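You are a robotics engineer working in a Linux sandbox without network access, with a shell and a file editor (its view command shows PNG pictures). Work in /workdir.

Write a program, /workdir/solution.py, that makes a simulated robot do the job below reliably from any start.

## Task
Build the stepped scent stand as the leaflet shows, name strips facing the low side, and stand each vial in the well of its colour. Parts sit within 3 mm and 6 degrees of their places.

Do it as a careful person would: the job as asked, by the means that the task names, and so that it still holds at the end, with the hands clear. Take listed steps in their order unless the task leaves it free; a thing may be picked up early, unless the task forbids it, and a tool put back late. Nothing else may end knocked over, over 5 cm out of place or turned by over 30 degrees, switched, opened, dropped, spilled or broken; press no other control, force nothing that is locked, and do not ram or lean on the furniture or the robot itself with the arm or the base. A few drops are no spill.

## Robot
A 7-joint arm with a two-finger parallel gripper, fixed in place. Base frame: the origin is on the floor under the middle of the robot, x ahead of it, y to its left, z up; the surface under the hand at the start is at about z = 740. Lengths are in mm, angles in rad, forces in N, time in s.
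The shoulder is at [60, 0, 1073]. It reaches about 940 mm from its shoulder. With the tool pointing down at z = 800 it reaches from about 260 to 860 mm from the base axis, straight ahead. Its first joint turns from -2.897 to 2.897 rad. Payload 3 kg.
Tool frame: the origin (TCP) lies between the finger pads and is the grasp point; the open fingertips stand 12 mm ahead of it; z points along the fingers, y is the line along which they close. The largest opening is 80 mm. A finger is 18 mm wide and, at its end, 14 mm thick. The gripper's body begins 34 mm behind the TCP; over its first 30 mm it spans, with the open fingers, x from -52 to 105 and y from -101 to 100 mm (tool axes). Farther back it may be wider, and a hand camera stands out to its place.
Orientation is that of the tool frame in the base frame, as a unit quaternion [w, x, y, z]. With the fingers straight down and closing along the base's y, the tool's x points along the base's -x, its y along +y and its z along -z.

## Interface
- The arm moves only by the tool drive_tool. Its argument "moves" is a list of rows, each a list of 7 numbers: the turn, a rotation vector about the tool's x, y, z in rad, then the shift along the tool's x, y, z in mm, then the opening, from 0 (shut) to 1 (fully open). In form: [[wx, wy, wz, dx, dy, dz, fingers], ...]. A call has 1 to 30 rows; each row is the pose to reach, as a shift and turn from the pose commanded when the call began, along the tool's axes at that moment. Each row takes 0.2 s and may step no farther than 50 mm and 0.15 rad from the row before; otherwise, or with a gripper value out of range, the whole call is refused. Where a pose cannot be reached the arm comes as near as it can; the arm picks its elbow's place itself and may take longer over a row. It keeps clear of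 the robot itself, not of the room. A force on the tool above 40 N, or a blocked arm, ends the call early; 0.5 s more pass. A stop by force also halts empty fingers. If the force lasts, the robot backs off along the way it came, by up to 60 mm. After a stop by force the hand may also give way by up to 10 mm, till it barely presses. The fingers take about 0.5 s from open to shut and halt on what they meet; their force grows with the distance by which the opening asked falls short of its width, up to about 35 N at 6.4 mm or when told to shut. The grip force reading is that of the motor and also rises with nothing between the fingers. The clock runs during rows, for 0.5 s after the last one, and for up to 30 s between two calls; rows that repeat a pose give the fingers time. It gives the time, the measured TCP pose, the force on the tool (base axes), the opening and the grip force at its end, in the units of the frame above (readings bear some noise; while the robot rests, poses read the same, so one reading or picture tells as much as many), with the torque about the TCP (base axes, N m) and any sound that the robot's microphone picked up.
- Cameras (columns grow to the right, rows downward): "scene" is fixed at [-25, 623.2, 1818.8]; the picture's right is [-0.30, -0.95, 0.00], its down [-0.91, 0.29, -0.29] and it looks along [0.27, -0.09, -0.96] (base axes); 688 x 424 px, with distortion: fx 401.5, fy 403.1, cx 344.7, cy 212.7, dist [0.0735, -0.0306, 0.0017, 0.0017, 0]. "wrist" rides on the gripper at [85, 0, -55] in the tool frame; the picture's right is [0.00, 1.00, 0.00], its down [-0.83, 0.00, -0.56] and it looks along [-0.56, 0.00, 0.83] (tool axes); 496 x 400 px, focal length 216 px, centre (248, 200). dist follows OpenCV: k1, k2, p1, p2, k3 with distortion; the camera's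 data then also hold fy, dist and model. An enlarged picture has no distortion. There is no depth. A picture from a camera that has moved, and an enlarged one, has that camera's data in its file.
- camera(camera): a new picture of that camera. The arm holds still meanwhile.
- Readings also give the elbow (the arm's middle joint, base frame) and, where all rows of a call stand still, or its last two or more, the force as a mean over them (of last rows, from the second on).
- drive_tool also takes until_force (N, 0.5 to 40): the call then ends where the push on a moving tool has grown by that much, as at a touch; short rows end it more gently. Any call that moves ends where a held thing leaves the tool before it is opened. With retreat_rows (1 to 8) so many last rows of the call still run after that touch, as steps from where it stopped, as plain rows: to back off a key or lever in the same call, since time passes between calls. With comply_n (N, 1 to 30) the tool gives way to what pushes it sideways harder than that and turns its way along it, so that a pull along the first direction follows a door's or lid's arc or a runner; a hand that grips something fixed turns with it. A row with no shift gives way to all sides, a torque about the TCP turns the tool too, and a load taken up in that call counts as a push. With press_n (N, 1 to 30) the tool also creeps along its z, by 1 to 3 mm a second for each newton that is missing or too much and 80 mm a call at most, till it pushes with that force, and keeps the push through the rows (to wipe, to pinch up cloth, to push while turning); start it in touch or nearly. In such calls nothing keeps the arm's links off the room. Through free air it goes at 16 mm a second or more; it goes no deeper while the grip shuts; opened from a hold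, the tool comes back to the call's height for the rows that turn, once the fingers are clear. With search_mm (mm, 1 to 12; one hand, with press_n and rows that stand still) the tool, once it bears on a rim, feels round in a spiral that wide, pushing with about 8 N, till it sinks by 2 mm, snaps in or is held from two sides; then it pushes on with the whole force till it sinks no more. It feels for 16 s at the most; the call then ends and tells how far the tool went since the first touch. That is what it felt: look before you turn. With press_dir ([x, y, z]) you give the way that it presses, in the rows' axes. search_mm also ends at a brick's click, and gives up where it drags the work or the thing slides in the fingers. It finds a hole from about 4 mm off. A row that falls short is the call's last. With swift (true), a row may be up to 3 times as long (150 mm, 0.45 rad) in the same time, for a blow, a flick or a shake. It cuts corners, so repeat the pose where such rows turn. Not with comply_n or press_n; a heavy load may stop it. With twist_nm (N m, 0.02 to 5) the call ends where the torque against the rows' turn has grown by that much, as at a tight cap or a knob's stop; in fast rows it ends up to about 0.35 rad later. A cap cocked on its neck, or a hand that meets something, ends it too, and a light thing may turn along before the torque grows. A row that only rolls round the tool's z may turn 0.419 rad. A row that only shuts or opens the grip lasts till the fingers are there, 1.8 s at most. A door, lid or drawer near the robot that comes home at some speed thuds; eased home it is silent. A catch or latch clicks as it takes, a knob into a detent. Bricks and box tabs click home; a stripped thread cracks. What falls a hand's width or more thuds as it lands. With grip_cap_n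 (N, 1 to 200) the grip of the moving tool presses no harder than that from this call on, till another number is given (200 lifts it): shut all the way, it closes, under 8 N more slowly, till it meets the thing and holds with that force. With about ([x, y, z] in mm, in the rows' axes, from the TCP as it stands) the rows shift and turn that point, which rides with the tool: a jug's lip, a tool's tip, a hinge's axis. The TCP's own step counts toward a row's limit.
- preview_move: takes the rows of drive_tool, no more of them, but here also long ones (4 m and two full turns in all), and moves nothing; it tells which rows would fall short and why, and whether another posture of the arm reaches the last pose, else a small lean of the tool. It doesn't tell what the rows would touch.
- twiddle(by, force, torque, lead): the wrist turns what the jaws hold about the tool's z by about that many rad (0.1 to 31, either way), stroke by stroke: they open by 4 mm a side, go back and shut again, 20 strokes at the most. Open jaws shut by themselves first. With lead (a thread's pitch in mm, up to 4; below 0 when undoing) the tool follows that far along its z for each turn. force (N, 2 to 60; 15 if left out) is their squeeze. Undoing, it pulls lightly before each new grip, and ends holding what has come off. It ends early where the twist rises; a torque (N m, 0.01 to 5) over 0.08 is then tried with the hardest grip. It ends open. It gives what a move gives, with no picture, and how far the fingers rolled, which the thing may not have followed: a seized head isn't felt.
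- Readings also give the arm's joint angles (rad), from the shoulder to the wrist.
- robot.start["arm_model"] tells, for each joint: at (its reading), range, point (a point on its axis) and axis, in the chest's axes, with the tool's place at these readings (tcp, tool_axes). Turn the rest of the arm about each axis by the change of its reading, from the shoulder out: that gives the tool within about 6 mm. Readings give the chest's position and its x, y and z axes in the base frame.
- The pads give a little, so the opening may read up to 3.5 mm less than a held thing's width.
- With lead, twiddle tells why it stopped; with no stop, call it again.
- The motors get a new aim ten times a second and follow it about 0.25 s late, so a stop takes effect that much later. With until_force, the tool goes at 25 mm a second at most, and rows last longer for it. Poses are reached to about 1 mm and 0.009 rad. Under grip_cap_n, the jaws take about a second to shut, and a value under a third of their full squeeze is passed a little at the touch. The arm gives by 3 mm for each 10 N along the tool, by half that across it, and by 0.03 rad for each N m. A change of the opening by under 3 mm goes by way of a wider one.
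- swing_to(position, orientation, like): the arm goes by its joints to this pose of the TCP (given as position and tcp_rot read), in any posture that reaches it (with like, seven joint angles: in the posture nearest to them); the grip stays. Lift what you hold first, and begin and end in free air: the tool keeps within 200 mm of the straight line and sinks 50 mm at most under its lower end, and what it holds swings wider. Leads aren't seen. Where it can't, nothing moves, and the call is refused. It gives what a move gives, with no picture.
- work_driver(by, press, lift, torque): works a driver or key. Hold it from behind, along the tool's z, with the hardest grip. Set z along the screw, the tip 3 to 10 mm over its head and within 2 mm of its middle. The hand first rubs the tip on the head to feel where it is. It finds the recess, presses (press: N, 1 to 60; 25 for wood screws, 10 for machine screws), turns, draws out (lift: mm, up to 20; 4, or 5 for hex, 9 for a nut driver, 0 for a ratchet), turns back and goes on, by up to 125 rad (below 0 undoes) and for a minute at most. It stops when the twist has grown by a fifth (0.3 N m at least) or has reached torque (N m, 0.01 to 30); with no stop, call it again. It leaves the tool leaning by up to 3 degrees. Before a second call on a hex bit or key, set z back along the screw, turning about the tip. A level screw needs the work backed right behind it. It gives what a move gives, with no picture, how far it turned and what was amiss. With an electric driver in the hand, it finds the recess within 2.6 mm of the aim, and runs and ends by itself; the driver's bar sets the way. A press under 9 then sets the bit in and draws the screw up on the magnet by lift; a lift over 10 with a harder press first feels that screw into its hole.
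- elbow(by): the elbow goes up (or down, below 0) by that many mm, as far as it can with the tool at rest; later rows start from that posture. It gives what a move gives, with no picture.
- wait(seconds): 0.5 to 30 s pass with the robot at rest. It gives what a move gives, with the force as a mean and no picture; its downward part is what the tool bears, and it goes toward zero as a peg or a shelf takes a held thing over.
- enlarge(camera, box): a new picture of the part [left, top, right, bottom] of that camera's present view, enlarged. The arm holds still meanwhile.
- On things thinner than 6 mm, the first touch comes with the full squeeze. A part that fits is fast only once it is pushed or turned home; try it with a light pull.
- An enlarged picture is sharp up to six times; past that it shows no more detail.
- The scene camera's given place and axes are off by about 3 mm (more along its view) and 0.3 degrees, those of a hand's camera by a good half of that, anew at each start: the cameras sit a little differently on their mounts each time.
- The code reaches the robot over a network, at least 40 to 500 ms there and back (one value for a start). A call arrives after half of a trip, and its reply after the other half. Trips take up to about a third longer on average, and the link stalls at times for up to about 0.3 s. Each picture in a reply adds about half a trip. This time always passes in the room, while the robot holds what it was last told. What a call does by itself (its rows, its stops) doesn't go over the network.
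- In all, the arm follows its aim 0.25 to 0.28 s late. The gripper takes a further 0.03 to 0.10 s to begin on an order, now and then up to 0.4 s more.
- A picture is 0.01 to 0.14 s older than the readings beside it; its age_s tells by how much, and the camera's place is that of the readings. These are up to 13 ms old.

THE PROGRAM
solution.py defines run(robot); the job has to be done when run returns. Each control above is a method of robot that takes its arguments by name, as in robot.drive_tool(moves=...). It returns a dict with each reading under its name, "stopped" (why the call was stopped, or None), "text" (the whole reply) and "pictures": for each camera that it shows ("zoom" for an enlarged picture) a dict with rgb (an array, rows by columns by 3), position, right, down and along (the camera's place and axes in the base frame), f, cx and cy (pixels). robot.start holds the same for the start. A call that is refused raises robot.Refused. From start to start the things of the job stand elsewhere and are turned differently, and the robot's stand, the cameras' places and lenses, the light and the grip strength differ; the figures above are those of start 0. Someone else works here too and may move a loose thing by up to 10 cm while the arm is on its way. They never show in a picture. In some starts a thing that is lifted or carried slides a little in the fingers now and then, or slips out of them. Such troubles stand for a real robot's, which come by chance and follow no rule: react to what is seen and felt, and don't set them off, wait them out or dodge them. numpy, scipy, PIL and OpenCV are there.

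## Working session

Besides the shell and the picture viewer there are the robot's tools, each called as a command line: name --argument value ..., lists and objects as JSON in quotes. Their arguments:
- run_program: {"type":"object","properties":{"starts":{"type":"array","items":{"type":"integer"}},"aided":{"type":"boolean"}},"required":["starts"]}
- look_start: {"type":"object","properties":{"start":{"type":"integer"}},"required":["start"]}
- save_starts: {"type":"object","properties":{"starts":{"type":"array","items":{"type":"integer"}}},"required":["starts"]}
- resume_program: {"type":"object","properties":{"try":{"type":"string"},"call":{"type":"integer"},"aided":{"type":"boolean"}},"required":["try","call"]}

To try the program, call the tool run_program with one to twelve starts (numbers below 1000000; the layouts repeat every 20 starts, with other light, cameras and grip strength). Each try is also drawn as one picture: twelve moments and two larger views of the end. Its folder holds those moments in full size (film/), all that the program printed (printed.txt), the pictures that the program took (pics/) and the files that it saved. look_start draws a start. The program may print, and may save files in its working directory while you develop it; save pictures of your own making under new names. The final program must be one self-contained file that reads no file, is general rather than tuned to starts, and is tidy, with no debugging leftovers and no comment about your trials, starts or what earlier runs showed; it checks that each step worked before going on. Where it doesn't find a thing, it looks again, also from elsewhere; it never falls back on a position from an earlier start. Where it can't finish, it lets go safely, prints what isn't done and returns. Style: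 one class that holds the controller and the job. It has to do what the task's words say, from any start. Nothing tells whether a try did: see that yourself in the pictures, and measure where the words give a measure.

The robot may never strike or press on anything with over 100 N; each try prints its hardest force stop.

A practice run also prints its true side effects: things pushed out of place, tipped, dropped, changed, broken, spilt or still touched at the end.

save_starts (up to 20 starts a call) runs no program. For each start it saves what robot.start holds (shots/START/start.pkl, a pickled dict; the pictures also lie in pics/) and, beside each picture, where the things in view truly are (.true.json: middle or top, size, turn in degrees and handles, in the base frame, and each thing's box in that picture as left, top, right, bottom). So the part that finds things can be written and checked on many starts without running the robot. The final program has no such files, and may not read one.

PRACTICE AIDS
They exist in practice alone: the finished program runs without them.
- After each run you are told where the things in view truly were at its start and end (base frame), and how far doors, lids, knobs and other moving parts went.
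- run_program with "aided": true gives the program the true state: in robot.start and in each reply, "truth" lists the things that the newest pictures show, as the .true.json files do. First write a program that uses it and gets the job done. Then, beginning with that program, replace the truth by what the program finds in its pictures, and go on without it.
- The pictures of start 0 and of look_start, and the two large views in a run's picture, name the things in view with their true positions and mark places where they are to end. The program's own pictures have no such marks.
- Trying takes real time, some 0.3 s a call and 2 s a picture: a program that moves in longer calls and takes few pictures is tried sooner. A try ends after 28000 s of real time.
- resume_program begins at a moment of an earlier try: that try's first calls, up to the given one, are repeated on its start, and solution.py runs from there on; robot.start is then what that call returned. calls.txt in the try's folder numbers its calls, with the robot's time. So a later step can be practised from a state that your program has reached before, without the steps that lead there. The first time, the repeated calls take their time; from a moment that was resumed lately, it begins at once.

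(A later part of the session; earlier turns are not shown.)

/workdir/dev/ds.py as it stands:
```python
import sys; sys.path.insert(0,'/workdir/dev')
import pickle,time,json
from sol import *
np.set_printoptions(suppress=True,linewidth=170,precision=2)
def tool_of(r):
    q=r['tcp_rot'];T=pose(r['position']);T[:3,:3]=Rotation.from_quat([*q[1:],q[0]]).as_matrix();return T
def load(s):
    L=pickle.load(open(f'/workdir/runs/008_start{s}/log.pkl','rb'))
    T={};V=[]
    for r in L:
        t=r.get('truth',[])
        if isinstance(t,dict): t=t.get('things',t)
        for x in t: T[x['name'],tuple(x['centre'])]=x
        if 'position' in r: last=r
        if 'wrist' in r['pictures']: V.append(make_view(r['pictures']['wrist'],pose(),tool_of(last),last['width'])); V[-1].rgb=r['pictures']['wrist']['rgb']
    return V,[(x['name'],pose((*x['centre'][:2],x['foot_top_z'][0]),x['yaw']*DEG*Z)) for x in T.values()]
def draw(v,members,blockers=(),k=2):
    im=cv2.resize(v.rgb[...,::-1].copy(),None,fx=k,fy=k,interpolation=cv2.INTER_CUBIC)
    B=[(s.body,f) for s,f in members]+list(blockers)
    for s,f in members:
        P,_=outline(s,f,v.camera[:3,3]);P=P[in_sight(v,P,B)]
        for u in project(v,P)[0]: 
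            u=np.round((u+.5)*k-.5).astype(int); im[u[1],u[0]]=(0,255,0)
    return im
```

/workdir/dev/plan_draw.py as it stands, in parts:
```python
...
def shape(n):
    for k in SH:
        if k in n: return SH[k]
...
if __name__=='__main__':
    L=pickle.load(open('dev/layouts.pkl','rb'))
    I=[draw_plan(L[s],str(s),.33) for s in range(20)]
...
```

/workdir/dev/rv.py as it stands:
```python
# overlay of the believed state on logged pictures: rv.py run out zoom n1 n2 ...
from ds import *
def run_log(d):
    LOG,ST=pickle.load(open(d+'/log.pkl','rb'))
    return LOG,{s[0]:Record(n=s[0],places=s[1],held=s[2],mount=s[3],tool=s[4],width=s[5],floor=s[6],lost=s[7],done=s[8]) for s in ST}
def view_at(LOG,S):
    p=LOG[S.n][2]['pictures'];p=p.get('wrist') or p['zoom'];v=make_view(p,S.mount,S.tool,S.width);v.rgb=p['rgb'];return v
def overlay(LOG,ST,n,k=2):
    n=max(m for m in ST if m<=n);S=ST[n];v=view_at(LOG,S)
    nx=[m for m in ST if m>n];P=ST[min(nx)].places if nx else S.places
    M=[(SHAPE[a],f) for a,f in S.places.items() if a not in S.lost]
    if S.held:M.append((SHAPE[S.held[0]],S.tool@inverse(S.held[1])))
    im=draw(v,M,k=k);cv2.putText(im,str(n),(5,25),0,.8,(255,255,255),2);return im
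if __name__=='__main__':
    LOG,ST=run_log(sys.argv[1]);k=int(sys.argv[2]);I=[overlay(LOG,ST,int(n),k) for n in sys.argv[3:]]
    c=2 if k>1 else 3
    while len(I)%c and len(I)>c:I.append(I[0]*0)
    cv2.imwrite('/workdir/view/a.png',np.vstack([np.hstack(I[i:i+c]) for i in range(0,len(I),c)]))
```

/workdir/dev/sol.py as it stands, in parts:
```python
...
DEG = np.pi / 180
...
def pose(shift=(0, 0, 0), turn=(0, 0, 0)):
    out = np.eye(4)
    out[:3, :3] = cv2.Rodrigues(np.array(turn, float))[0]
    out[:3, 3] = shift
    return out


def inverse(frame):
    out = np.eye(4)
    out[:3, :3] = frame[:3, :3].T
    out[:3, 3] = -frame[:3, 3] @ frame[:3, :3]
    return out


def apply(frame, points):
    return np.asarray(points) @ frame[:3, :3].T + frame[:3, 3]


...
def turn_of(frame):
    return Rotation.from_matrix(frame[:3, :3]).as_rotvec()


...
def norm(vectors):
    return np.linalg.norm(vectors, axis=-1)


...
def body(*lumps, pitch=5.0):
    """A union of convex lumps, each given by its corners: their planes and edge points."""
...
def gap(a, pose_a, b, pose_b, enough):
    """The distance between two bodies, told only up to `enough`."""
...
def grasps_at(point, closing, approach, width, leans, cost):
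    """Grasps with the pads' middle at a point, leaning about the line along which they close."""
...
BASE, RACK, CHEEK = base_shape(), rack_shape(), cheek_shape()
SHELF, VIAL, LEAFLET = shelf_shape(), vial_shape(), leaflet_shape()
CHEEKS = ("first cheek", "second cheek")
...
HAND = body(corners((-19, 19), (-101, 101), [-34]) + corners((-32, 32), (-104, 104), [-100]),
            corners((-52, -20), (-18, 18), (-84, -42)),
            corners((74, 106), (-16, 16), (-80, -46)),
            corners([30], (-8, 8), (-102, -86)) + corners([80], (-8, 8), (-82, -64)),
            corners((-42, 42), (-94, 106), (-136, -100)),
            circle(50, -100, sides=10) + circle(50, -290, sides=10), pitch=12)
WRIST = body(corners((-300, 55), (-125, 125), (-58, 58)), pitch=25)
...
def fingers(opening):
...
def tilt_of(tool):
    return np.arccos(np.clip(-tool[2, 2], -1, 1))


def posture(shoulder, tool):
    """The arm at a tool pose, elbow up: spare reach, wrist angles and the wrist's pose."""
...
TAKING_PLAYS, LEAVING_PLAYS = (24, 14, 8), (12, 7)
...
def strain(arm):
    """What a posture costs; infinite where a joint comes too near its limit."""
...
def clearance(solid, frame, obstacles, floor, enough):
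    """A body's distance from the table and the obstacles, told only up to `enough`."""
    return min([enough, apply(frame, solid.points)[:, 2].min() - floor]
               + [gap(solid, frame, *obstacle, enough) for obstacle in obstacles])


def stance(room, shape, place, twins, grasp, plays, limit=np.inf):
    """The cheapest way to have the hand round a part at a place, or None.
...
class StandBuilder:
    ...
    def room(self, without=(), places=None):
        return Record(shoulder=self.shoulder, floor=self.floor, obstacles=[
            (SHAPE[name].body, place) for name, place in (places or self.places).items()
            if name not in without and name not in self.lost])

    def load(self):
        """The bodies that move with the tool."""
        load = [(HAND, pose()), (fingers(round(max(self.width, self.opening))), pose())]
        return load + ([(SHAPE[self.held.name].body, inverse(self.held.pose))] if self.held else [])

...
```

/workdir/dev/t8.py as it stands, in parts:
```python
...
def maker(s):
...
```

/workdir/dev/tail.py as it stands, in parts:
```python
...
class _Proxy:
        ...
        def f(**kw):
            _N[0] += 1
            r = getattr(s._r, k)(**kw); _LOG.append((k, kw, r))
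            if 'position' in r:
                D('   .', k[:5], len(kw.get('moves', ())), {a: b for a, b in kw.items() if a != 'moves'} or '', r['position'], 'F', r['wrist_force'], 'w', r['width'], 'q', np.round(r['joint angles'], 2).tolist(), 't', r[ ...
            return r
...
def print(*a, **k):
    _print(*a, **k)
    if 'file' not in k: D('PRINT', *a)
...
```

run_program --starts '[3,17,9,4]'

```text
start 3: the program ran to its end; ended at 210 s after 115 calls; force stops 0; side effects: none; picture: runs/014_start3/film.png
truly, at the start (base frame, mm): slotted base middle [494.0, 567.0, 751.0], turned -142.0 degrees; stepped cheek middle [615.0, 363.0, 799.0], turned -17.0 degrees; stepped cheek middle [676.0, 345.0, 799.0], turned -17.0 degrees; base note shelf middle [328.0, 716.0, 748.0], turned 46.0 degrees; brown scent vial middle [484.0, 308.0, 772.0], turned 101.0 degrees; red scent vial middle [377.0, 397.0, 772.0], turned 65.0 degrees; black scent vial middle [304.0, 482.0, 772.0], turned 131.0 degrees; heart note shelf middle [237.0, 841.0, 748.0], turned 7.0 degrees; pink scent vial middle [431.0, 325.0, 772.0], turned 138.0 degrees; purple scent vial middle [784.0, 440.0, 772.0], turned -21.0 degrees; blue scent vial middle [509.0, 232.0, 772.0], turned 48.0 degrees; top note shelf middle [314.0, 602.0, 748.0], turned 45.0 degrees; yellow scent vial middle [466.0, 210.0, 772.0], turned 128.0 degrees; orange scent vial middle [587.0, 156.0, 772.0], turned 88.0 degrees; green scent vial middle [695.0, 220.0, 772.0], turned 177.0 degrees
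truly, at the end (base frame, mm): slotted base middle [494.0, 567.0, 751.0], turned -142.0 degrees; stepped cheek middle [615.0, 363.0, 799.0], turned -17.0 degrees; stepped cheek middle [676.0, 345.0, 799.0], turned -17.0 degrees; base note shelf middle [328.0, 716.0, 748.0], turned 46.0 degrees; red scent vial middle [377.0, 397.0, 772.0], turned 65.0 degrees; black scent vial middle [304.0, 482.0, 772.0], turned 131.0 degrees; heart note shelf middle [237.0, 841.0, 748.0], turned 7.0 degrees; pink scent vial middle [431.0, 325.0, 772.0], turned 138.0 degrees; purple scent vial middle [784.0, 440.0, 772.0], turned -21.0 degrees; top note shelf middle [314.0, 602.0, 748.0], turned 45.0 degrees; orange scent vial middle [587.0, 156.0, 772.0], turned 88.0 degrees; green scent vial middle [695.0, 220.0, 772.0], turned 177.0 degrees; cheek rack middle [645.0, 354.0, 749.0], turned -17.0 degrees; leaflet middle [739.0, 701.0, 873.0], turned -44.0 degrees
truly, parts that move: gift box right front ear turns from 90 (shut) to 0 (open) degrees: 0 at the start, 0 to 0 on the way, 0 at the end; gift box inner wall turns from 90 (shut) to 0 (open) degrees: 0 at the start, 0 to 0 on the way, 0 at the end
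At the first cheek: not seen where it was: purple vial.
At the first cheek: not seen where it was: purple vial.
At the first cheek: not seen where it was: purple vial.
At the first cheek: not seen where it was: purple vial.
At the first cheek: not seen where it was: purple vial.
At the first cheek: not seen where it was: purple vial.
At the first cheek: not seen where it was: purple vial.
At the first cheek: not seen where it was: purple vial.
At the first cheek: not seen where it was: purple vial.
At the first cheek: not seen where it was: purple vial.

start 17: the program ran to its end; ended at 588 s after 407 calls; force stops 0; side effects: none; picture: runs/014_start17/film.png
truly, at the start (base frame, mm): slotted base middle [549.0, 210.0, 751.0], turned 49.0 degrees; stepped cheek middle [791.0, 232.0, 799.0], turned -51.0 degrees; stepped cheek middle [831.0, 183.0, 799.0], turned -51.0 degrees; base note shelf middle [266.0, 539.0, 748.0], turned -132.0 degrees; brown scent vial middle [746.0, 30.0, 772.0], turned -157.0 degrees; red scent vial middle [810.0, 59.0, 772.0], turned 116.0 degrees; black scent vial middle [925.0, 150.0, 772.0], turned -34.0 degrees; heart note shelf middle [384.0, 402.0, 748.0], turned -17.0 degrees; pink scent vial middle [670.0, 117.0, 772.0], turned 177.0 degrees; purple scent vial middle [588.0, 416.0, 772.0], turned 82.0 degrees; blue scent vial middle [668.0, 27.0, 772.0], turned -101.0 degrees; top note shelf middle [687.0, 428.0, 748.0], turned 137.0 degrees; yellow scent vial middle [655.0, 335.0, 772.0], turned 175.0 degrees; orange scent vial middle [818.0, -5.0, 772.0], turned -84.0 degrees; green scent vial middle [898.0, 105.0, 772.0], turned -78.0 degrees; votive middle [168.0, 607.0, 754.0], turned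 -45.0 degrees
truly, at the end (base frame, mm): slotted base middle [549.0, 210.0, 751.0], turned 49.0 degrees; stepped cheek middle [488.0, 141.0, 805.0], turned 49.0 degrees; stepped cheek middle [610.0, 279.0, 805.0], turned 49.0 degrees; base note shelf middle [587.0, 177.0, 784.0], turned 49.0 degrees; brown scent vial middle [552.0, 138.0, 813.0], turned -18.0 degrees; red scent vial middle [587.0, 178.0, 813.0], turned -105.0 degrees; black scent vial middle [622.0, 216.0, 813.0], turned 120.0 degrees; heart note shelf middle [549.0, 211.0, 818.0], turned 49.0 degrees; pink scent vial middle [514.0, 172.0, 847.0], turned 121.0 degrees; purple scent vial middle [549.0, 211.0, 847.0], turned -5.0 degrees; blue scent vial middle [583.0, 250.0, 847.0], turned -143.0 degrees; top note shelf middle [512.0, 243.0, 852.0], turned 49.0 degrees; yellow scent vial middle [478.0, 204.0, 881.0], turned 134.0 degrees; orange scent vial middle [512.0, 243.0, 881.0], turned -50.0 degrees; green scent vial middle [546.0, 282.0, 881.0], turned 136.0 degrees; cheek rack middle [811.0, 207.0, 749.0], turned -51.0 degrees

start 9: the program ran to its end; ended at 738 s after 449 calls; force stops 0; side effects: none; picture: runs/014_start9/film.png
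truly, at the start (base frame, mm): slotted base middle [710.0, 393.0, 751.0], turned 44.0 degrees; stepped cheek middle [799.0, 270.0, 799.0], turned -35.0 degrees; stepped cheek middle [852.0, 233.0, 799.0], turned -35.0 degrees; base note shelf middle [481.0, 561.0, 748.0], turned 57.0 degrees; brown scent vial middle [703.0, 129.0, 772.0], turned -171.0 degrees; red scent vial middle [843.0, 78.0, 772.0], turned -59.0 degrees; black scent vial middle [633.0, 143.0, 772.0], turned 120.0 degrees; heart note shelf middle [395.0, 679.0, 748.0], turned -112.0 degrees; pink scent vial middle [575.0, 188.0, 772.0], turned 10.0 degrees; purple scent vial middle [922.0, 163.0, 772.0], turned 116.0 degrees; blue scent vial middle [716.0, 60.0, 772.0], turned 37.0 degrees; top note shelf middle [573.0, 504.0, 748.0], turned -136.0 degrees; yellow scent vial middle [542.0, 347.0, 772.0], turned 164.0 degrees; orange scent vial middle [767.0, 103.0, 772.0], turned -4.0 degrees; green scent vial middle [584.0, 245.0, 772.0], turned 23.0 degrees
truly, at the end (base frame, mm): slotted base middle [710.0, 393.0, 751.0], turned 44.0 degrees; stepped cheek middle [644.0, 329.0, 805.0], turned -136.0 degrees; stepped cheek middle [776.0, 457.0, 805.0], turned -136.0 degrees; base note shelf middle [676.0, 429.0, 784.0], turned -136.0 degrees; brown scent vial middle [713.0, 465.0, 813.0], turned 131.0 degrees; red scent vial middle [676.0, 429.0, 813.0], turned -90.0 degrees; black scent vial middle [638.0, 393.0, 813.0], turned 72.0 degrees; heart note shelf middle [710.0, 394.0, 818.0], turned -136.0 degrees; pink scent vial middle [747.0, 430.0, 847.0], turned 99.0 degrees; purple scent vial middle [710.0, 394.0, 847.0], turned 55.0 degrees; blue scent vial middle [672.0, 358.0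, 847.0], turned 171.0 degrees; top note shelf middle [744.0, 357.0, 852.0], turned -136.0 degrees; yellow scent vial middle [782.0, 394.0, 881.0], turned 165.0 degrees; orange scent vial middle [745.0, 358.0, 881.0], turned 10.0 degrees; green scent vial middle [707.0, 321.0, 881.0], turned 22.0 degrees; leaflet middle [814.0, 662.0, 873.0], turned -43.0 degrees
At the top note shelf: not seen where it was: top note shelf.

start 4: the program ran to its end; ended at 16 s after 9 calls; force stops 0; side effects: none; picture: runs/014_start4/film.png
truly, at the start (base frame, mm): slotted base middle [259.0, 484.0, 751.0], turned -51.0 degrees; stepped cheek middle [417.0, 349.0, 799.0], turned -45.0 degrees; stepped cheek middle [462.0, 303.0, 799.0], turned -45.0 degrees; base note shelf middle [148.0, 761.0, 748.0], turned 46.0 degrees; brown scent vial middle [203.0, 299.0, 772.0], turned -162.0 degrees; red scent vial middle [278.0, 275.0, 772.0], turned 104.0 degrees; black scent vial middle [126.0, 405.0, 772.0], turned 141.0 degrees; heart note shelf middle [29.0, 778.0, 748.0], turned 65.0 degrees; pink scent vial middle [546.0, 293.0, 772.0], turned -165.0 degrees; purple scent vial middle [376.0, 554.0, 772.0], turned -47.0 degrees; blue scent vial middle [342.0, 223.0, 772.0], turned -101.0 degrees; top note shelf middle [123.0, 618.0, 748.0], turned 47.0 degrees; yellow scent vial middle [477.0, 243.0, 772.0], turned 155.0 degrees; orange scent vial middle [255.0, 228.0, 772.0], turned 6.0 degrees; green scent vial middle [157.0, 359.0, 772.0], turned 149.0 degrees; cheek rack middle [439.0, 326.0, 749.0], turned -45.0 degrees
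truly, at the end (base frame, mm): slotted base middle [259.0, 484.0, 751.0], turned -51.0 degrees; stepped cheek middle [417.0, 349.0, 799.0], turned -45.0 degrees; stepped cheek middle [462.0, 303.0, 799.0], turned -45.0 degrees; base note shelf middle [148.0, 761.0, 748.0], turned 46.0 degrees; brown scent vial middle [203.0, 299.0, 772.0], turned -162.0 degrees; red scent vial middle [278.0, 275.0, 772.0], turned 104.0 degrees; black scent vial middle [126.0, 405.0, 772.0], turned 141.0 degrees; heart note shelf middle [29.0, 778.0, 748.0], turned 65.0 degrees; pink scent vial middle [546.0, 293.0, 772.0], turned -165.0 degrees; purple scent vial middle [376.0, 554.0, 772.0], turned -47.0 degrees; blue scent vial middle [342.0, 223.0, 772.0], turned -101.0 degrees; top note shelf middle [123.0, 618.0, 748.0], turned 47.0 degrees; yellow scent vial middle [477.0, 243.0, 772.0], turned 155.0 degrees; orange scent vial middle [255.0, 228.0, 772.0], turned 6.0 degrees; green scent vial middle [157.0, 359.0, 772.0], turned 149.0 degrees
d_kit
    views += self.survey(offset)
             ~~~~~~~~~~~^^^^^^^^
  File "solution.py", line 1035, in survey
    views = self.views_from([(middle + a, 400, 290) for a in np.linspace(-way, way, 5)]
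                            + [(middle - a, 640, 310) for a in np.linspace(-way, way, 6)])
  File "solution.py", line 940, in views_from
    self.travel(from_polar(self.shoulder, polar, 30), FULL_OPENING)
    ~~~~~~~~~~~^^^^^^^^^^^^^^^^^^^^^^^^^^^^^^^^^^^^^^^^^^^^^^^^^^^^
  File "solution.py", line 915, in travel
    self.follow(path)
    ~~~~~~~~~~~^^^^^^
  File "solution.py", line 839, in follow
    raise RuntimeError("the arm did not get through")
RuntimeError: the arm did not get through
```

```bash
cd /workdir && export OMP_NUM_THREADS=1 && cut -c1-220 runs/014_start4/dbg.txt | head -12; grep -n "purple\|TAKE\|SURVEY" runs/014_start3/dbg.txt | cut -c1-200 | head -14; for s in 17 9; do grep "TAKE\|PRINT\|SURVEY\|END" runs/014_start$s/dbg.txt | cut -c1-130; done
```

```text
1    . drive 7  [428.9, 157.3, 1028.6] F [-0.2, 1.0, 0.2] w 80.0 q [0.58, -0.4, -0.17, 2.6, -0.09, 0.94, 0.07] t 2.1  
3    . drive 9  [326.4, 298.6, 1032.0] F [-0.3, -0.2, 0.8] w 80.0 q [0.82, -0.4, 0.03, 2.6, 0.01, 0.94, -0.01] t 5.3  
5    . drive 9  [177.1, 381.6, 1031.1] F [0.6, 0.1, 0.5] w 80.0 q [1.08, -0.41, 0.19, 2.6, 0.09, 0.95, -0.07] t 8.4  
7    . drive 9  [1.7, 397.8, 1028.4] F [0.4, -0.1, -0.2] w 80.0 q [1.32, -0.42, 0.39, 2.59, 0.2, 0.95, -0.15] t 11.5  
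9    . drive 9  [-117.3, 356.5, 1028.7] F [-0.4, -0.1, -0.6] w 80.0 q [2.62, -0.48, -0.57, 2.6, -0.3, 0.98, 0.25] t 15.6  
9 PRINT d_kit
    views += self.survey(offset)
             ~~~~~~~~~~~^^^^^^^^
  File "solution.py", line 1035, in survey
    views = self.views_from([(middle + a, 400, 290) for a in np.linspace(-way, way, 5)]
                            + [(middle - a, 640, 310) for a in np.linspace(-way, way, 6)])
  File "solution.py", line 940, in views_from
92:31   ex search purple vial [431.5 325.4 739.9] 0.71 331 paint 0.00/88 [-1.1  0.4 -0. ] [0. 0. 0.]
93:31   ex search purple vial [466.8 209.5 739.9] 0.74 231 paint 0.00/66 [ 0.2  0.5 -0. ] [ 0.  0. -0.]
94:31   ex search purple vial [377.  397.5 739.9] 0.63 280 paint 0.00/75 [ 0.4  0.5 -0. ] [0. 0. 0.]
95:31   ex search purple vial [695.2 219.6 739.9] 0.63 413 paint 0.00/126 [-1.4  0.6  0. ] [0. 0. 0.]
96:31   ex search purple vial [509.1 232.2 739.9] 0.63 260 paint 0.00/73 [-1.5  1.2 -0. ] [0. 0. 0.]
97:31   ex search purple vial [484.5 307.9 739.9] 0.58 379 paint 0.00/106 [-0.1 -1.1 -0. ] [ 0.  0. -0.]
98:31   ex search purple vial [587.5 155.9 739.9] 0.66 403 paint 0.00/115 [-1.1 -1.1  0. ] [ 0.  0. -0.]
99:31   ex search purple vial [303.8 482.3 739.9] 0.55 453 paint 0.00/121 [-0.8 -0.7  0. ] [-0.  0.  0.]
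100:31   ex search purple vial [784.  439.6 739.9] 0.42 283 paint 0.94/110 [-0.6  0.6  0. ] [-0. -0. -0.]
101:31   ex search purple vial [-223.8  309.5  739.9] 0.11 95 paint 0.00/22 [-0.4 -1.5  0. ] [ 0. -0.  0.]
102:31   ex search purple vial [750.7 592.7 739.9] 0.24 79 paint 0.01/107 [ 2.1 -2.3 -0. ] [ 0.  0. -0.]
119:31   ex find_kit purple vial [784.  439.6 739.9] 0.42 283 paint 0.94/110 [-0. -0.  0.] [-0. -0.  0.]
120:31 SURVEY lost set() mount [-0.4  2.5 -1.7] [-0.  -0.2  0. ] floor 739.87
121:31 TAKE first cheek  cost 1.7 [ 0. 50. 91.] tilt 0 0 open 33
31 SURVEY lost set() mount [ 1.4  1.3 -0.1] [-0.2 -0.2  0.1] floor 739.86
31 TAKE second cheek  cost 3.8 [  0.  -14.5  53. ] tilt 10 10 open 33
58 TAKE first cheek  cost 1.7 [ 0.  35.5 82. ] tilt 10 10 open 33
85 TAKE base note shelf  cost 0.3 [ 0.  0. 14.] tilt 0 0 open 68
109 TAKE heart note shelf  cost 0.2 [ 0.  0. 14.] tilt 0 0 open 68
133 TAKE top note shelf DRAG cost 1.1 [  0.  -34.6  17. ] tilt 10 10 open 68
152 TAKE top note shelf  cost 1.6 [10.  0. 14.] tilt 0 0 open 68
175 TAKE green vial  cost 4.2 [-1.   0.  56.8] tilt 20 20 open 45
203 TAKE orange vial  cost 0.0 [ 0.  0. 57.] tilt 0 0 open 45
228 TAKE yellow vial  cost 0.1 [ 0.  0. 57.] tilt 0 0 open 45
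254 TAKE blue vial  cost 0.1 [ 0.  0. 57.] tilt 0 0 open 45
278 TAKE purple vial  cost 0.2 [ 0.  0. 57.] tilt 0 0 open 45
302 TAKE pink vial  cost 0.1 [ 0.  0. 57.] tilt 0 0 open 45
326 TAKE black vial  cost 9.7 [-1.7  0.  56.5] tilt 35 35 open 45
358 TAKE red vial  cost 2.5 [ 0.8  0.  56.9] tilt 15 15 open 45
382 TAKE brown vial  cost 2.5 [ 0.8  0.  56.9] tilt 15 15 open 45
407 END real 556 cpu 49
27 SURVEY lost set() mount [0.3 1.5 2. ] [ 0.  -0.1 -0. ] floor 739.89
27 TAKE top note shelf  cost 0.6 [ 0.  0. 14.] tilt 0 0 open 68
55 TAKE second cheek  cost 6.0 [  0.  -14.5  53. ] tilt 10 10 open 33
80 TAKE second cheek  cost 17.6 [  1.3  50.  107.7] tilt 25 25 open 42
107 TAKE first cheek  cost 3.0 [ 0.  35.5 82. ] tilt 10 10 open 33
130 TAKE base note shelf  cost 1.0 [ 0.  0. 14.] tilt 0 0 open 68
156 TAKE heart note shelf  cost 0.0 [ 0.  0. 14.] tilt 0 0 open 68
181 TAKE top note shelf  cost 0.7 [ 0.  0. 14.] tilt 0 0 open 68
189 PRINT At the top note shelf: not seen where it was: top note shelf.
197 TAKE top note shelf  cost 0.4 [ 0.  0. 14.] tilt 0 0 open 68
221 TAKE green vial  cost 0.0 [ 0.  0. 57.] tilt 0 0 open 45
245 TAKE orange vial  cost 0.0 [ 0.  0. 57.] tilt 0 0 open 45
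269 TAKE yellow vial  cost 2.1 [ 0.5  0.  57. ] tilt 10 10 open 45
293 TAKE blue vial  cost 0.2 [ 0.  0. 57.] tilt 0 0 open 45
317 TAKE purple vial  cost 10.5 [-1.7  0.  56.5] tilt 35 35 open 45
343 TAKE pink vial  cost 7.8 [-1.3  0.  56.7] tilt 25 25 open 45
370 TAKE black vial  cost 3.2 [ 0.5  0.  61. ] tilt 10 10 open 45
393 TAKE red vial  cost 4.0 [ 1.   0.  56.8] tilt 20 20 open 45
419 TAKE brown vial  cost 6.7 [ 0.8  0.  56.9] tilt 15 15 open 45
449 END real 653 cpu 58
```

```bash
cd /workdir && export OMP_NUM_THREADS=1 && python3 - <<'E'
import sys;sys.path.insert(0,'dev')
from rv import *
LOG,ST=run_log('runs/014_start4')
print(LOG[9][2]['text']); print(np.array(LOG[9][1]['moves']))
E
sed -n '122,136p' runs/014_start3/dbg.txt | cut -c1-200; python3 dev/rv.py runs/014_start3 2 33 35
```

```text
time: 15.6
position: [-117.3, 356.5, 1028.7]
tcp_rot: [0.001, 0.848, -0.531, 0.0]
wrist_force: [-0.4, -0.1, -0.6]
moment: [0.02, 0.02, 0.02]
width: 80.0
gripper_force: 0.1
joint angles: [2.62, -0.478, -0.574, 2.599, -0.305, 0.976, 0.25]
elbow: [154.8, -1.9, 1382.9]
out of reach, approached as far as the arm can: row 6 (row 6: the arm would meet the robot's body; short by 19.0 mm and 0.052 rad)
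joints allow a turn about the tool's z of: [0.0, -4.014]
chest position: [0.2, 0.1, 1073.1]
chest axes: [[1.0, 0.0001, 0.0], [-0.0001, 1.0, 0.0], [0.0, 0.0, 1.0]]
[[  0.     0.    -0.02   0.18   8.27  -0.95   1.  ]
 [  0.     0.    -0.07   1.25  27.7   -0.92   1.  ]
 [  0.     0.    -0.14   4.62  56.69  -0.87   1.  ]
 [  0.     0.    -0.22  10.08  85.36  -0.83   1.  ]
 [  0.     0.    -0.29  17.63 113.56  -0.78   1.  ]
 [  0.     0.    -0.36  27.2  141.13  -0.75   1.  ]
 [  0.     0.    -0.41  34.69 159.1   -0.72   1.  ]
 [  0.     0.    -0.44  38.76 167.93  -0.71   1.  ]
 [  0.     0.    -0.44  38.76 167.93  -0.71   1.  ]]
32    . drive 22  [581.2, 463.8, 1047.4] F [0.5, 0.8, -0.1] w 33.3 q [0.75, 0.49, -0.03, 1.44, 0.02, 1.21, -0.61] t 69.5  
33    . drive 10  [630.8, 410.1, 845.5] F [-0.4, 0.2, -0.1] w 33.3 q [0.68, 0.75, -0.07, 1.56, 0.06, 0.84, -0.69] t 72.1  
34   ex look base [492.6 567.4 739.9] 0.89 77 paint 1.00/12 [-1.1  0.   0. ] [0.  0.  0.2]
34   ex look rack [645.  353.9 739.9] 0.64 119 paint 1.00/16 [-0.3 -0.4 -0. ] [ 0.   0.  -0.2]
34   ex look first cheek [614.5 363.7 743.9] 0.76 150 paint 1.00/13 [-0.2  0.6  0. ] [-0.  -0.   0.2]
34   ex look second cheek [614.5 363.6 743.9] 0.74 173 paint 1.00/17 [-0.2  0.6  0. ] [-0.  -0.   0.3]
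34   ex look purple vial [784.1 440.1 739.9] 0.30 123 paint 0.68/22 [0.1 0.5 0. ] [-0.  0.  0.]
34 PRINT At the first cheek: not seen where it was: purple vial.
35    . drive 11  [629.5, 409.6, 939.2] F [0.5, 0.5, -0.1] w 33.3 q [0.7, 0.6, -0.1, 1.55, 0.07, 1.0, -0.69] t 75.1  
36    . drive 11  [755.9, 327.3, 970.0] F [0.4, -0.6, 0.0] w 79.7 q [0.58, 0.85, -0.23, 1.06, 0.18, 1.25, -0.08] t 78.0  
38    . drive 6  [718.4, 399.6, 970.7] F [-0.1, -0.3, -0.3] w 79.7 q [0.66, 0.86, -0.2, 1.03, 0.15, 1.26, -0.06] t 80.0  
40    . drive 6  [672.2, 466.4, 970.5] F [-0.4, -0.4, -0.3] w 79.7 q [0.74, 0.86, -0.16, 1.04, 0.12, 1.26, -0.05] t 82.0  
41   ex search purple vial [783.7 439.4 739.9] 0.54 240 paint 1.00/66 [-0.4 -0.1 -0. ] [ 0. -0.  0.]
41   ex search purple vial [694.9 219.7 739.9] 0.55 205 paint 0.00/37 [ 0.9  0.1 -0. ] [0. 0. 0.]
41   ex search purple vial [783.7 439.4 739.9] 0.54 240 paint 1.00/66 [-0.4 -0.1 -0. ] [-0. -0.  0.]
```

View /workdir/view/a.png

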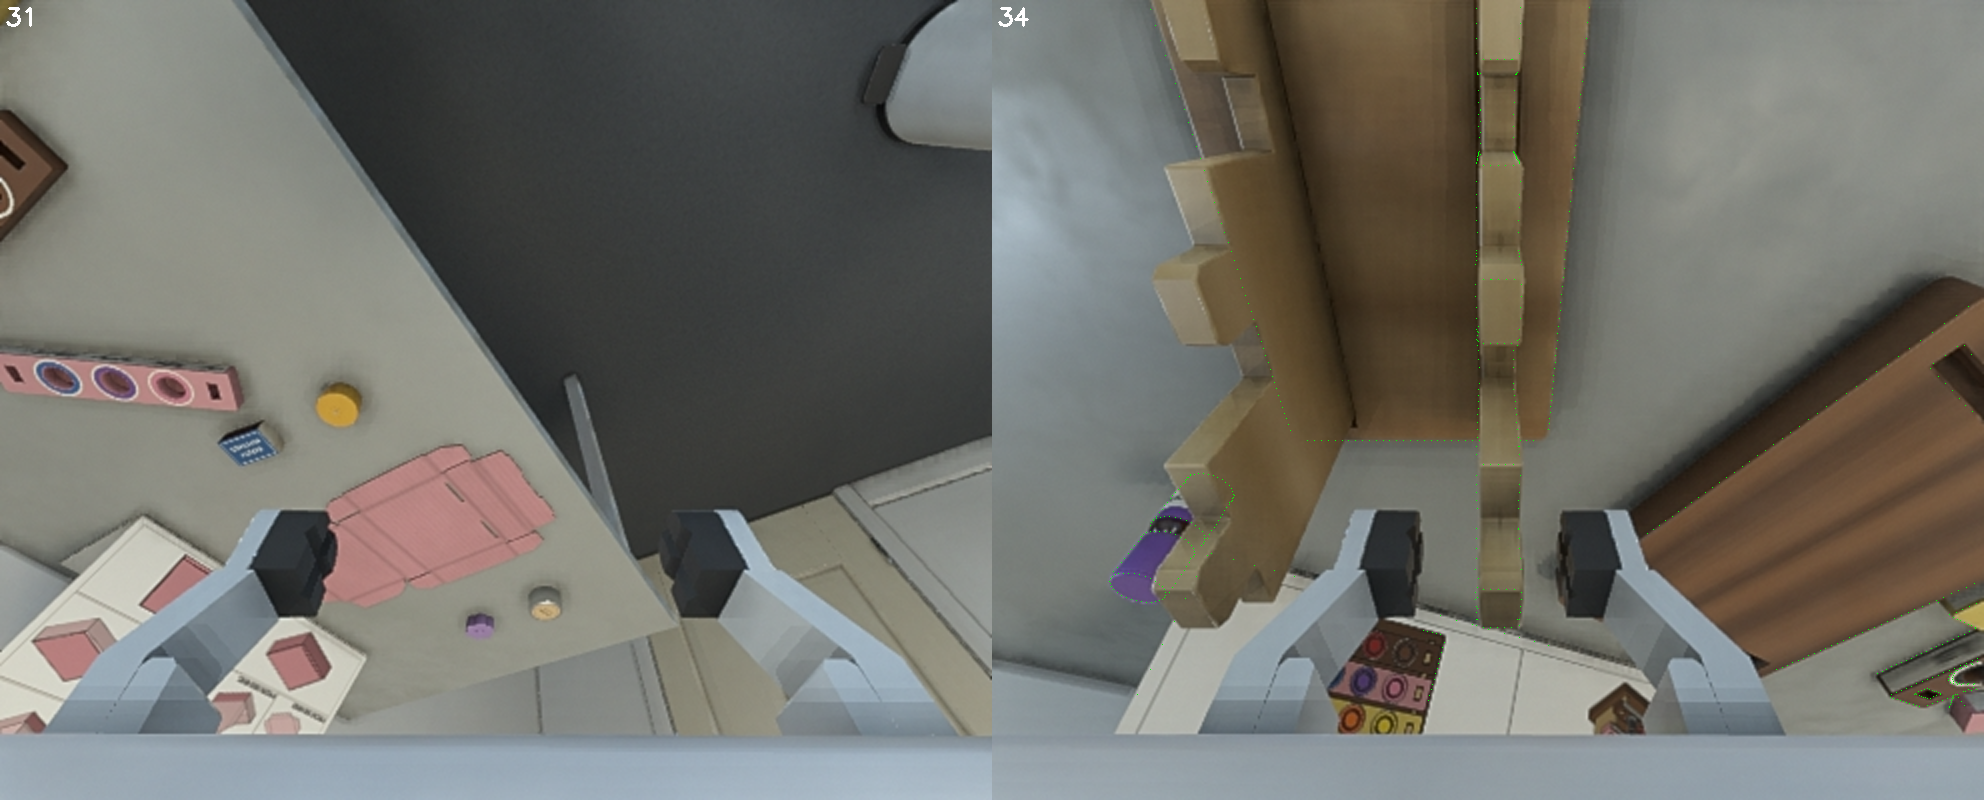

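```bash
cd /workdir && export OMP_NUM_THREADS=1 && python3 - <<'E'
import sys;sys.path.insert(0,'dev')
from plan_draw import *
I=[cv2.resize(cv2.imread(f'shots/{s}/pics/000_scene.png'),None,fx=.7,fy=.7,interpolation=cv2.INTER_AREA) for s in range(20)]
for s,i in enumerate(I):cv2.putText(i,str(s),(5,25),0,.8,(0,255,0),2)
cv2.imwrite('view/a.png',np.vstack([np.hstack(I[i:i+4]) for i in range(0,20,4)]))
L=pickle.load(open('dev/layouts.pkl','rb'))
for s in range(20):
    lf=[f for n,f in L[s] if 'leaflet' in n][0]
    P=np.vstack([apply(inverse(lf)@f,shape(n).body.points) for n,f in L[s] if shape(n) not in (None,LEAFLET)]) if 0 else np.vstack([apply(inverse(lf)@f,shape(n).body.points) for n,f in L[s] if shape(n) is not None and shape(n) is not LEAFLET])
    b=[np.degrees(np.arctan2(f[1,3],f[0,3]-60)) for n,f in L[s] if shape(n) is not None]; r=[np.hypot(f[1,3],f[0,3]-60) for n,f in L[s] if shape(n) is not None and shape(n) is not LEAFLET]
    print(s,P.min(0)[:2].round(),P.max(0)[:2].round(),'bearing %.0f %.0f r %.0f %.0f'%(min(b),max(b),min(r),max(r)))
E
```

```text
0 [-479. -471.] [ 375. -132.] bearing 27 91 r 475 799
1 [-376. -486.] [ 440. -140.] bearing -6 62 r 443 846
2 [-548. -569.] [ 323. -161.] bearing -1 91 r 361 630
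3 [-541. -542.] [ 318. -132.] bearing 16 78 r 457 859
4 [-486. -479.] [285. -25.] bearing 30 92 r 300 779
5 [-361. -497.] [498. -89.] bearing 10 72 r 527 890
6 [-374. -502.] [ 421. -109.] bearing 14 82 r 472 830
7 [-434. -494.] [ 380. -105.] bearing 0 71 r 521 857
8 [-409. -542.] [ 436. -158.] bearing -3 75 r 411 781
9 [-378. -508.] [ 430. -136.] bearing 5 64 r 548 877
10 [-300. -535.] [ 486. -123.] bearing 17 80 r 417 843
11 [-313. -548.] [ 483. -148.] bearing -2 70 r 417 804
12 [-373. -536.] [ 453. -133.] bearing 32 97 r 500 895
13 [-246. -476.] [ 486. -100.] bearing -9 47 r 436 823
14 [-493. -485.] [303. -38.] bearing 18 90 r 415 792
15 [-332. -479.] [ 436. -102.] bearing 8 70 r 468 800
16 [-540. -556.] [ 302. -142.] bearing 5 75 r 442 865
17 [-459. -538.] [ 357. -136.] bearing -0 69 r 516 878
18 [-353. -531.] [ 454. -113.] bearing 3 68 r 515 866
19 [-521. -474.] [268. -50.] bearing -3 58 r 532 891
```

View /workdir/view/a.png

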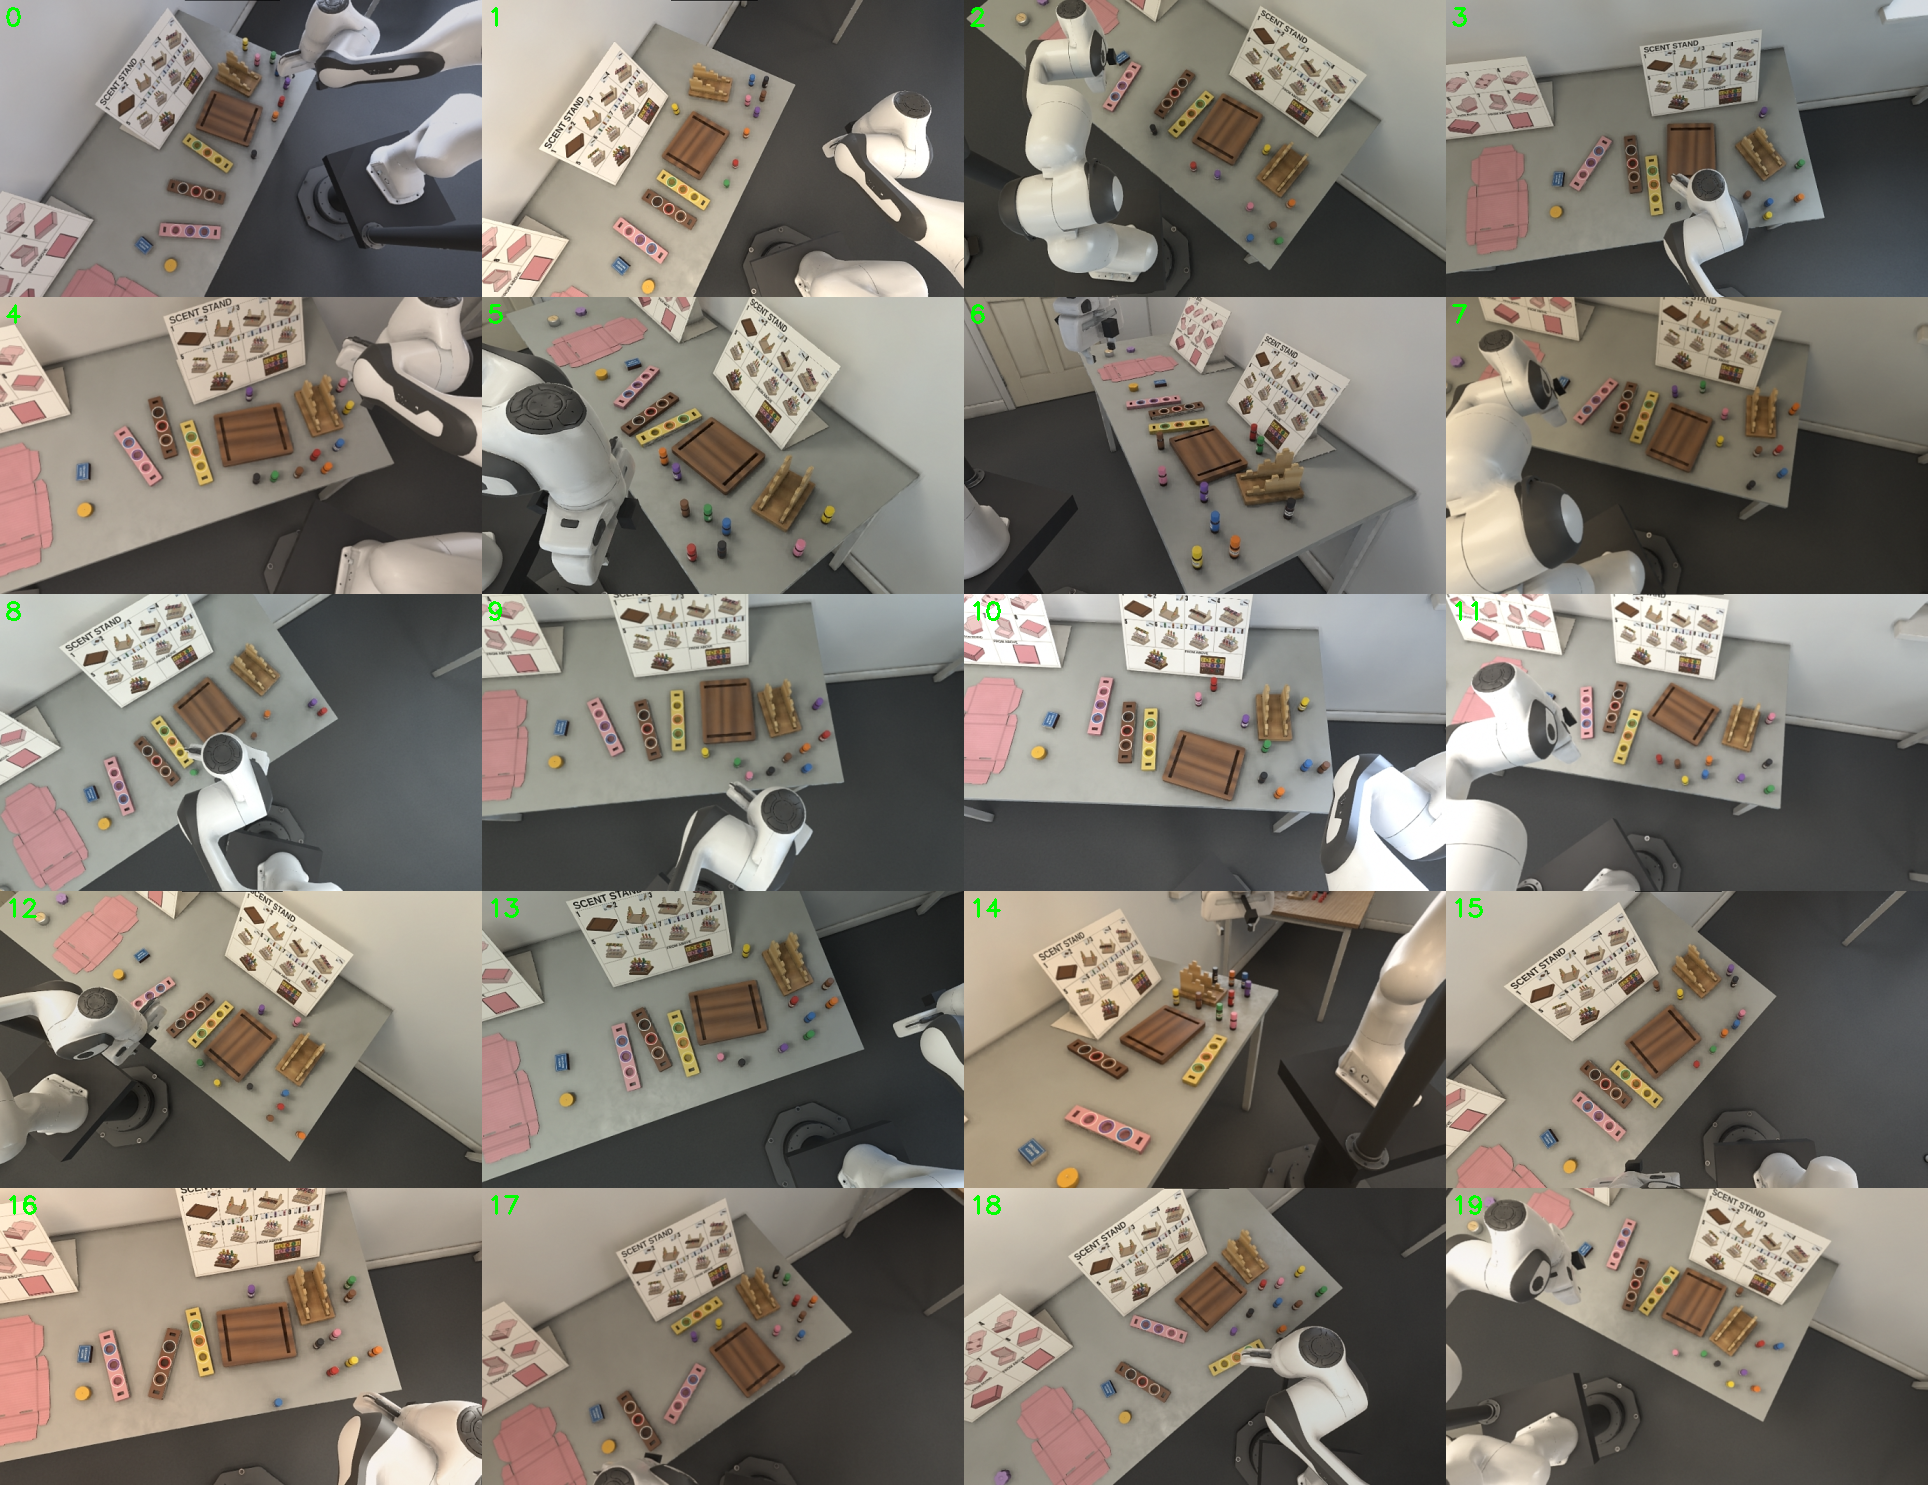

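```bash
cd /workdir && export OMP_NUM_THREADS=1 && python3 - <<'E'
import sys;sys.path.insert(0,'dev')
from t8 import *
for s in range(40):
    st=pickle.load(open(f'shots/{s}/start.pkl','rb'));sc=st['pictures']['scene']
    eye,al=np.array(sc['position']),np.array(sc['along']);x,y,_=eye+al*(740-eye[2])/al[2]-(60,0,0)
    b=[np.degrees(np.arctan2(f[1,3],f[0,3]-60)) for n,f in L[s%20] if shape(n) is not None]
    p=st['position']
    print(s,'mid %.0f kit %.0f..%.0f hand %.0f/%.0f/%.0f'%(np.degrees(np.arctan2(y,x)),min(b),max(b),np.degrees(np.arctan2(p[1],p[0]-60)),np.hypot(p[1],p[0]-60),p[2]),end=' | ' if s%3<2 else '\n')
print()
B=maker(12)
for c in CHEEKS:print(c,B.places[c][:3,3],turn_of(B.places[c])/DEG)
far=max(CHEEKS,key=lambda c:norm(B.places[c][:2,3]));near=[c for c in CHEEKS if c!=far][0]
V=[n for n in B.places if 'vial' in n]
for lab,wo in (('all',[far]),('no cheek',[far,near]),('no cheek, vials',[far,near]+V)):
    R=[(g,stance(B.room(wo),CHEEK,B.places[far],CHEEK.twins,g,TAKING_PLAYS)) for g in CHEEK.grasps]
    print(lab,[(g.pose[:3,3].round().tolist(),g.width,round(tilt_of(t.tool)/DEG),round(t.cost)) for g,t in R if t])
for g,t in R:
  if t:
    for x in (-92,92):
      for yaw in (0,np.pi):
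        p=stance(B.room([far,near]+V),CHEEK,B.places['base']@pose((x,0,10),yaw*Z),CHEEK.twins,g,LEAVING_PLAYS)
        if p:print(g.pose[:3,3].round(),round(tilt_of(t.tool)/DEG),x,yaw,round(p.cost))
E
```

```text
0 mid 67 kit 27..91 hand 39/437/1008 | 1 mid 19 kit -6..62 hand -25/376/1006 | 2 mid 50 kit -1..91 hand 91/523/1070
3 mid 53 kit 16..78 hand 57/465/1090 | 4 mid 73 kit 30..92 hand 36/413/1049 | 5 mid 41 kit 10..72 hand 0/431/1075
6 mid 54 kit 14..82 hand 70/447/1090 | 7 mid 33 kit 0..71 hand 79/520/998 | 8 mid 29 kit -3..75 hand 37/436/1082
9 mid 30 kit 5..64 hand 12/426/1015 | 10 mid 56 kit 17..80 hand 3/417/1035 | 11 mid 31 kit -2..70 hand 69/437/1056
12 mid 61 kit 32..97 hand 69/394/1000 | 13 mid 29 kit -9..47 hand -26/394/1024 | 14 mid 59 kit 18..90 hand 41/450/1061
15 mid 31 kit 8..70 hand 78/442/1044 | 16 mid 41 kit 5..75 hand 1/449/1049 | 17 mid 29 kit -0..69 hand 79/396/1011
18 mid 45 kit 3..68 hand 36/435/1055 | 19 mid 21 kit -3..58 hand 55/523/1089 | 20 mid 64 kit 27..91 hand 44/440/1052
21 mid 15 kit -6..62 hand 38/447/1058 | 22 mid 50 kit -1..91 hand 3/384/1088 | 23 mid 54 kit 16..78 hand 97/486/1023
24 mid 72 kit 30..92 hand 76/509/1047 | 25 mid 41 kit 10..72 hand 60/527/1092 | 26 mid 49 kit 14..82 hand 71/501/1061
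27 mid 29 kit 0..71 hand 39/437/994 | 28 mid 34 kit -3..75 hand 83/402/1084 | 29 mid 30 kit 5..64 hand 78/416/1027
30 mid 56 kit 17..80 hand 93/493/1065 | 31 mid 31 kit -2..70 hand 17/403/992 | 32 mid 63 kit 32..97 hand 96/517/1019
33 mid 26 kit -9..47 hand 2/462/1005 | 34 mid 55 kit 18..90 hand 2/394/1020 | 35 mid 31 kit 8..70 hand 64/412/1018
36 mid 42 kit 5..75 hand 12/426/995 | 37 mid 35 kit -0..69 hand 12/427/1078 | 38 mid 46 kit 3..68 hand 40/428/995
39 mid 19 kit -3..58 hand 26/394/1044 | 
first cheek [646. 663. 744.] [0. 0. 1.]
second cheek [582. 662. 744.] [0. 0. 1.]
all []
no cheek []
no cheek, vials []
```

```bash
cd /workdir && export OMP_NUM_THREADS=1 && python3 - <<'E'
import sys;sys.path.insert(0,'dev')
from t8 import *
B=maker(12)
far=max(CHEEKS,key=lambda c:norm(B.places[c][:2,3]));near=[c for c in CHEEKS if c!=far][0]
V=[n for n in B.places if 'vial' in n]
rm=B.room([far,near]+V)
for cl,pts,w in ((X,[(-50,34),(-50,31),(-14,50),(0,66),(36,84)],9),(Y,[(50,87),(50,105),(0,69),(-50,36)],18)):
 for y,z in pts:
  for lean in range(-60,61,10):
    for g in grasps_at((0,y,z),cl,-Z,w,[lean],0):
        t=B.places[far]@g.pose;a=posture(B.shoulder,t)
        if a.spare>0 and np.isfinite(strain(Record(**{**vars(a),'spare':30}))):
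            print(cl,y,z,lean,'spare %.0f tw %.0f own %.0f hand %.0f wrist %.0f tips %.1f'%(a.spare,a.twist/DEG,gap(HAND,g.pose,CHEEK.body,pose(),20),clearance(HAND,t,rm.obstacles,740,20),clearance(WRIST,a.wrist,rm.obstacles,740,20),clearance(fingers(w+14),t,rm.obstacles,740,20)))
E
```

```text
[1. 0. 0.] -50 34 -60 spare 23 tw 85 own 17 hand -29 wrist 20 tips 9.0
[1. 0. 0.] -50 34 -50 spare 21 tw 69 own 17 hand -12 wrist 20 tips 8.9
[1. 0. 0.] -50 34 -40 spare 18 tw 51 own 20 hand 7 wrist 20 tips 8.7
[1. 0. 0.] -50 34 -30 spare 10 tw 33 own 20 hand 20 wrist 20 tips 9.0
[1. 0. 0.] -50 34 40 spare 18 tw 51 own 20 hand 20 wrist 20 tips 8.7
[1. 0. 0.] -50 34 50 spare 21 tw 69 own 17 hand 20 wrist 20 tips 8.9
[1. 0. 0.] -50 34 60 spare 23 tw 85 own 17 hand 15 wrist 20 tips 9.0
[1. 0. 0.] -50 31 -60 spare 22 tw 85 own 17 hand -32 wrist 20 tips 6.0
[1. 0. 0.] -50 31 -50 spare 21 tw 69 own 16 hand -15 wrist 20 tips 5.9
[1. 0. 0.] -50 31 -40 spare 17 tw 51 own 20 hand 4 wrist 20 tips 5.8
[1. 0. 0.] -50 31 -30 spare 9 tw 33 own 20 hand 20 wrist 20 tips 6.0
[1. 0. 0.] -50 31 40 spare 17 tw 51 own 20 hand 20 wrist 20 tips 5.8
[1. 0. 0.] -50 31 50 spare 21 tw 69 own 16 hand 20 wrist 20 tips 5.9
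[1. 0. 0.] -50 31 60 spare 22 tw 85 own 17 hand 12 wrist 20 tips 6.0
[1. 0. 0.] -14 50 -60 spare 9 tw 79 own 8 hand -13 wrist 20 tips 20.0
[1. 0. 0.] -14 50 -50 spare 6 tw 62 own 14 hand 4 wrist 20 tips 20.0
[1. 0. 0.] -14 50 -40 spare 1 tw 42 own 19 hand 20 wrist 20 tips 20.0
[1. 0. 0.] -14 50 50 spare 6 tw 62 own 13 hand 20 wrist 20 tips 20.0
[1. 0. 0.] -14 50 60 spare 9 tw 79 own 4 hand 10 wrist 20 tips 20.0
[1. 0. 0.] 0 66 -60 spare 6 tw 74 own 4 hand 1 wrist 20 tips 20.0
[1. 0. 0.] 0 66 -50 spare 3 tw 57 own 15 hand 14 wrist 20 tips 20.0
[1. 0. 0.] 0 66 50 spare 3 tw 57 own 16 hand 20 wrist 20 tips 20.0
[1. 0. 0.] 0 66 60 spare 6 tw 74 own 7 hand 20 wrist 20 tips 20.0
[0. 1. 0.] -50 36 -50 spare 21 tw 69 own 9 hand -10 wrist 20 tips 10.9
[0. 1. 0.] -50 36 -40 spare 18 tw 51 own 4 hand 9 wrist 20 tips 10.9
[0. 1. 0.] -50 36 -30 spare 10 tw 33 own -2 hand 20 wrist 20 tips 11.0
[0. 1. 0.] -50 36 30 spare 10 tw 33 own -2 hand 20 wrist 20 tips 11.0
[0. 1. 0.] -50 36 40 spare 18 tw 51 own 4 hand 17 wrist 20 tips 10.9
[0. 1. 0.] -50 36 50 spare 21 tw 69 own 9 hand 9 wrist 20 tips 10.9
[0. 1. 0.] -50 36 60 spare 23 tw 85 own 14 hand 2 wrist 20 tips 11.0
```

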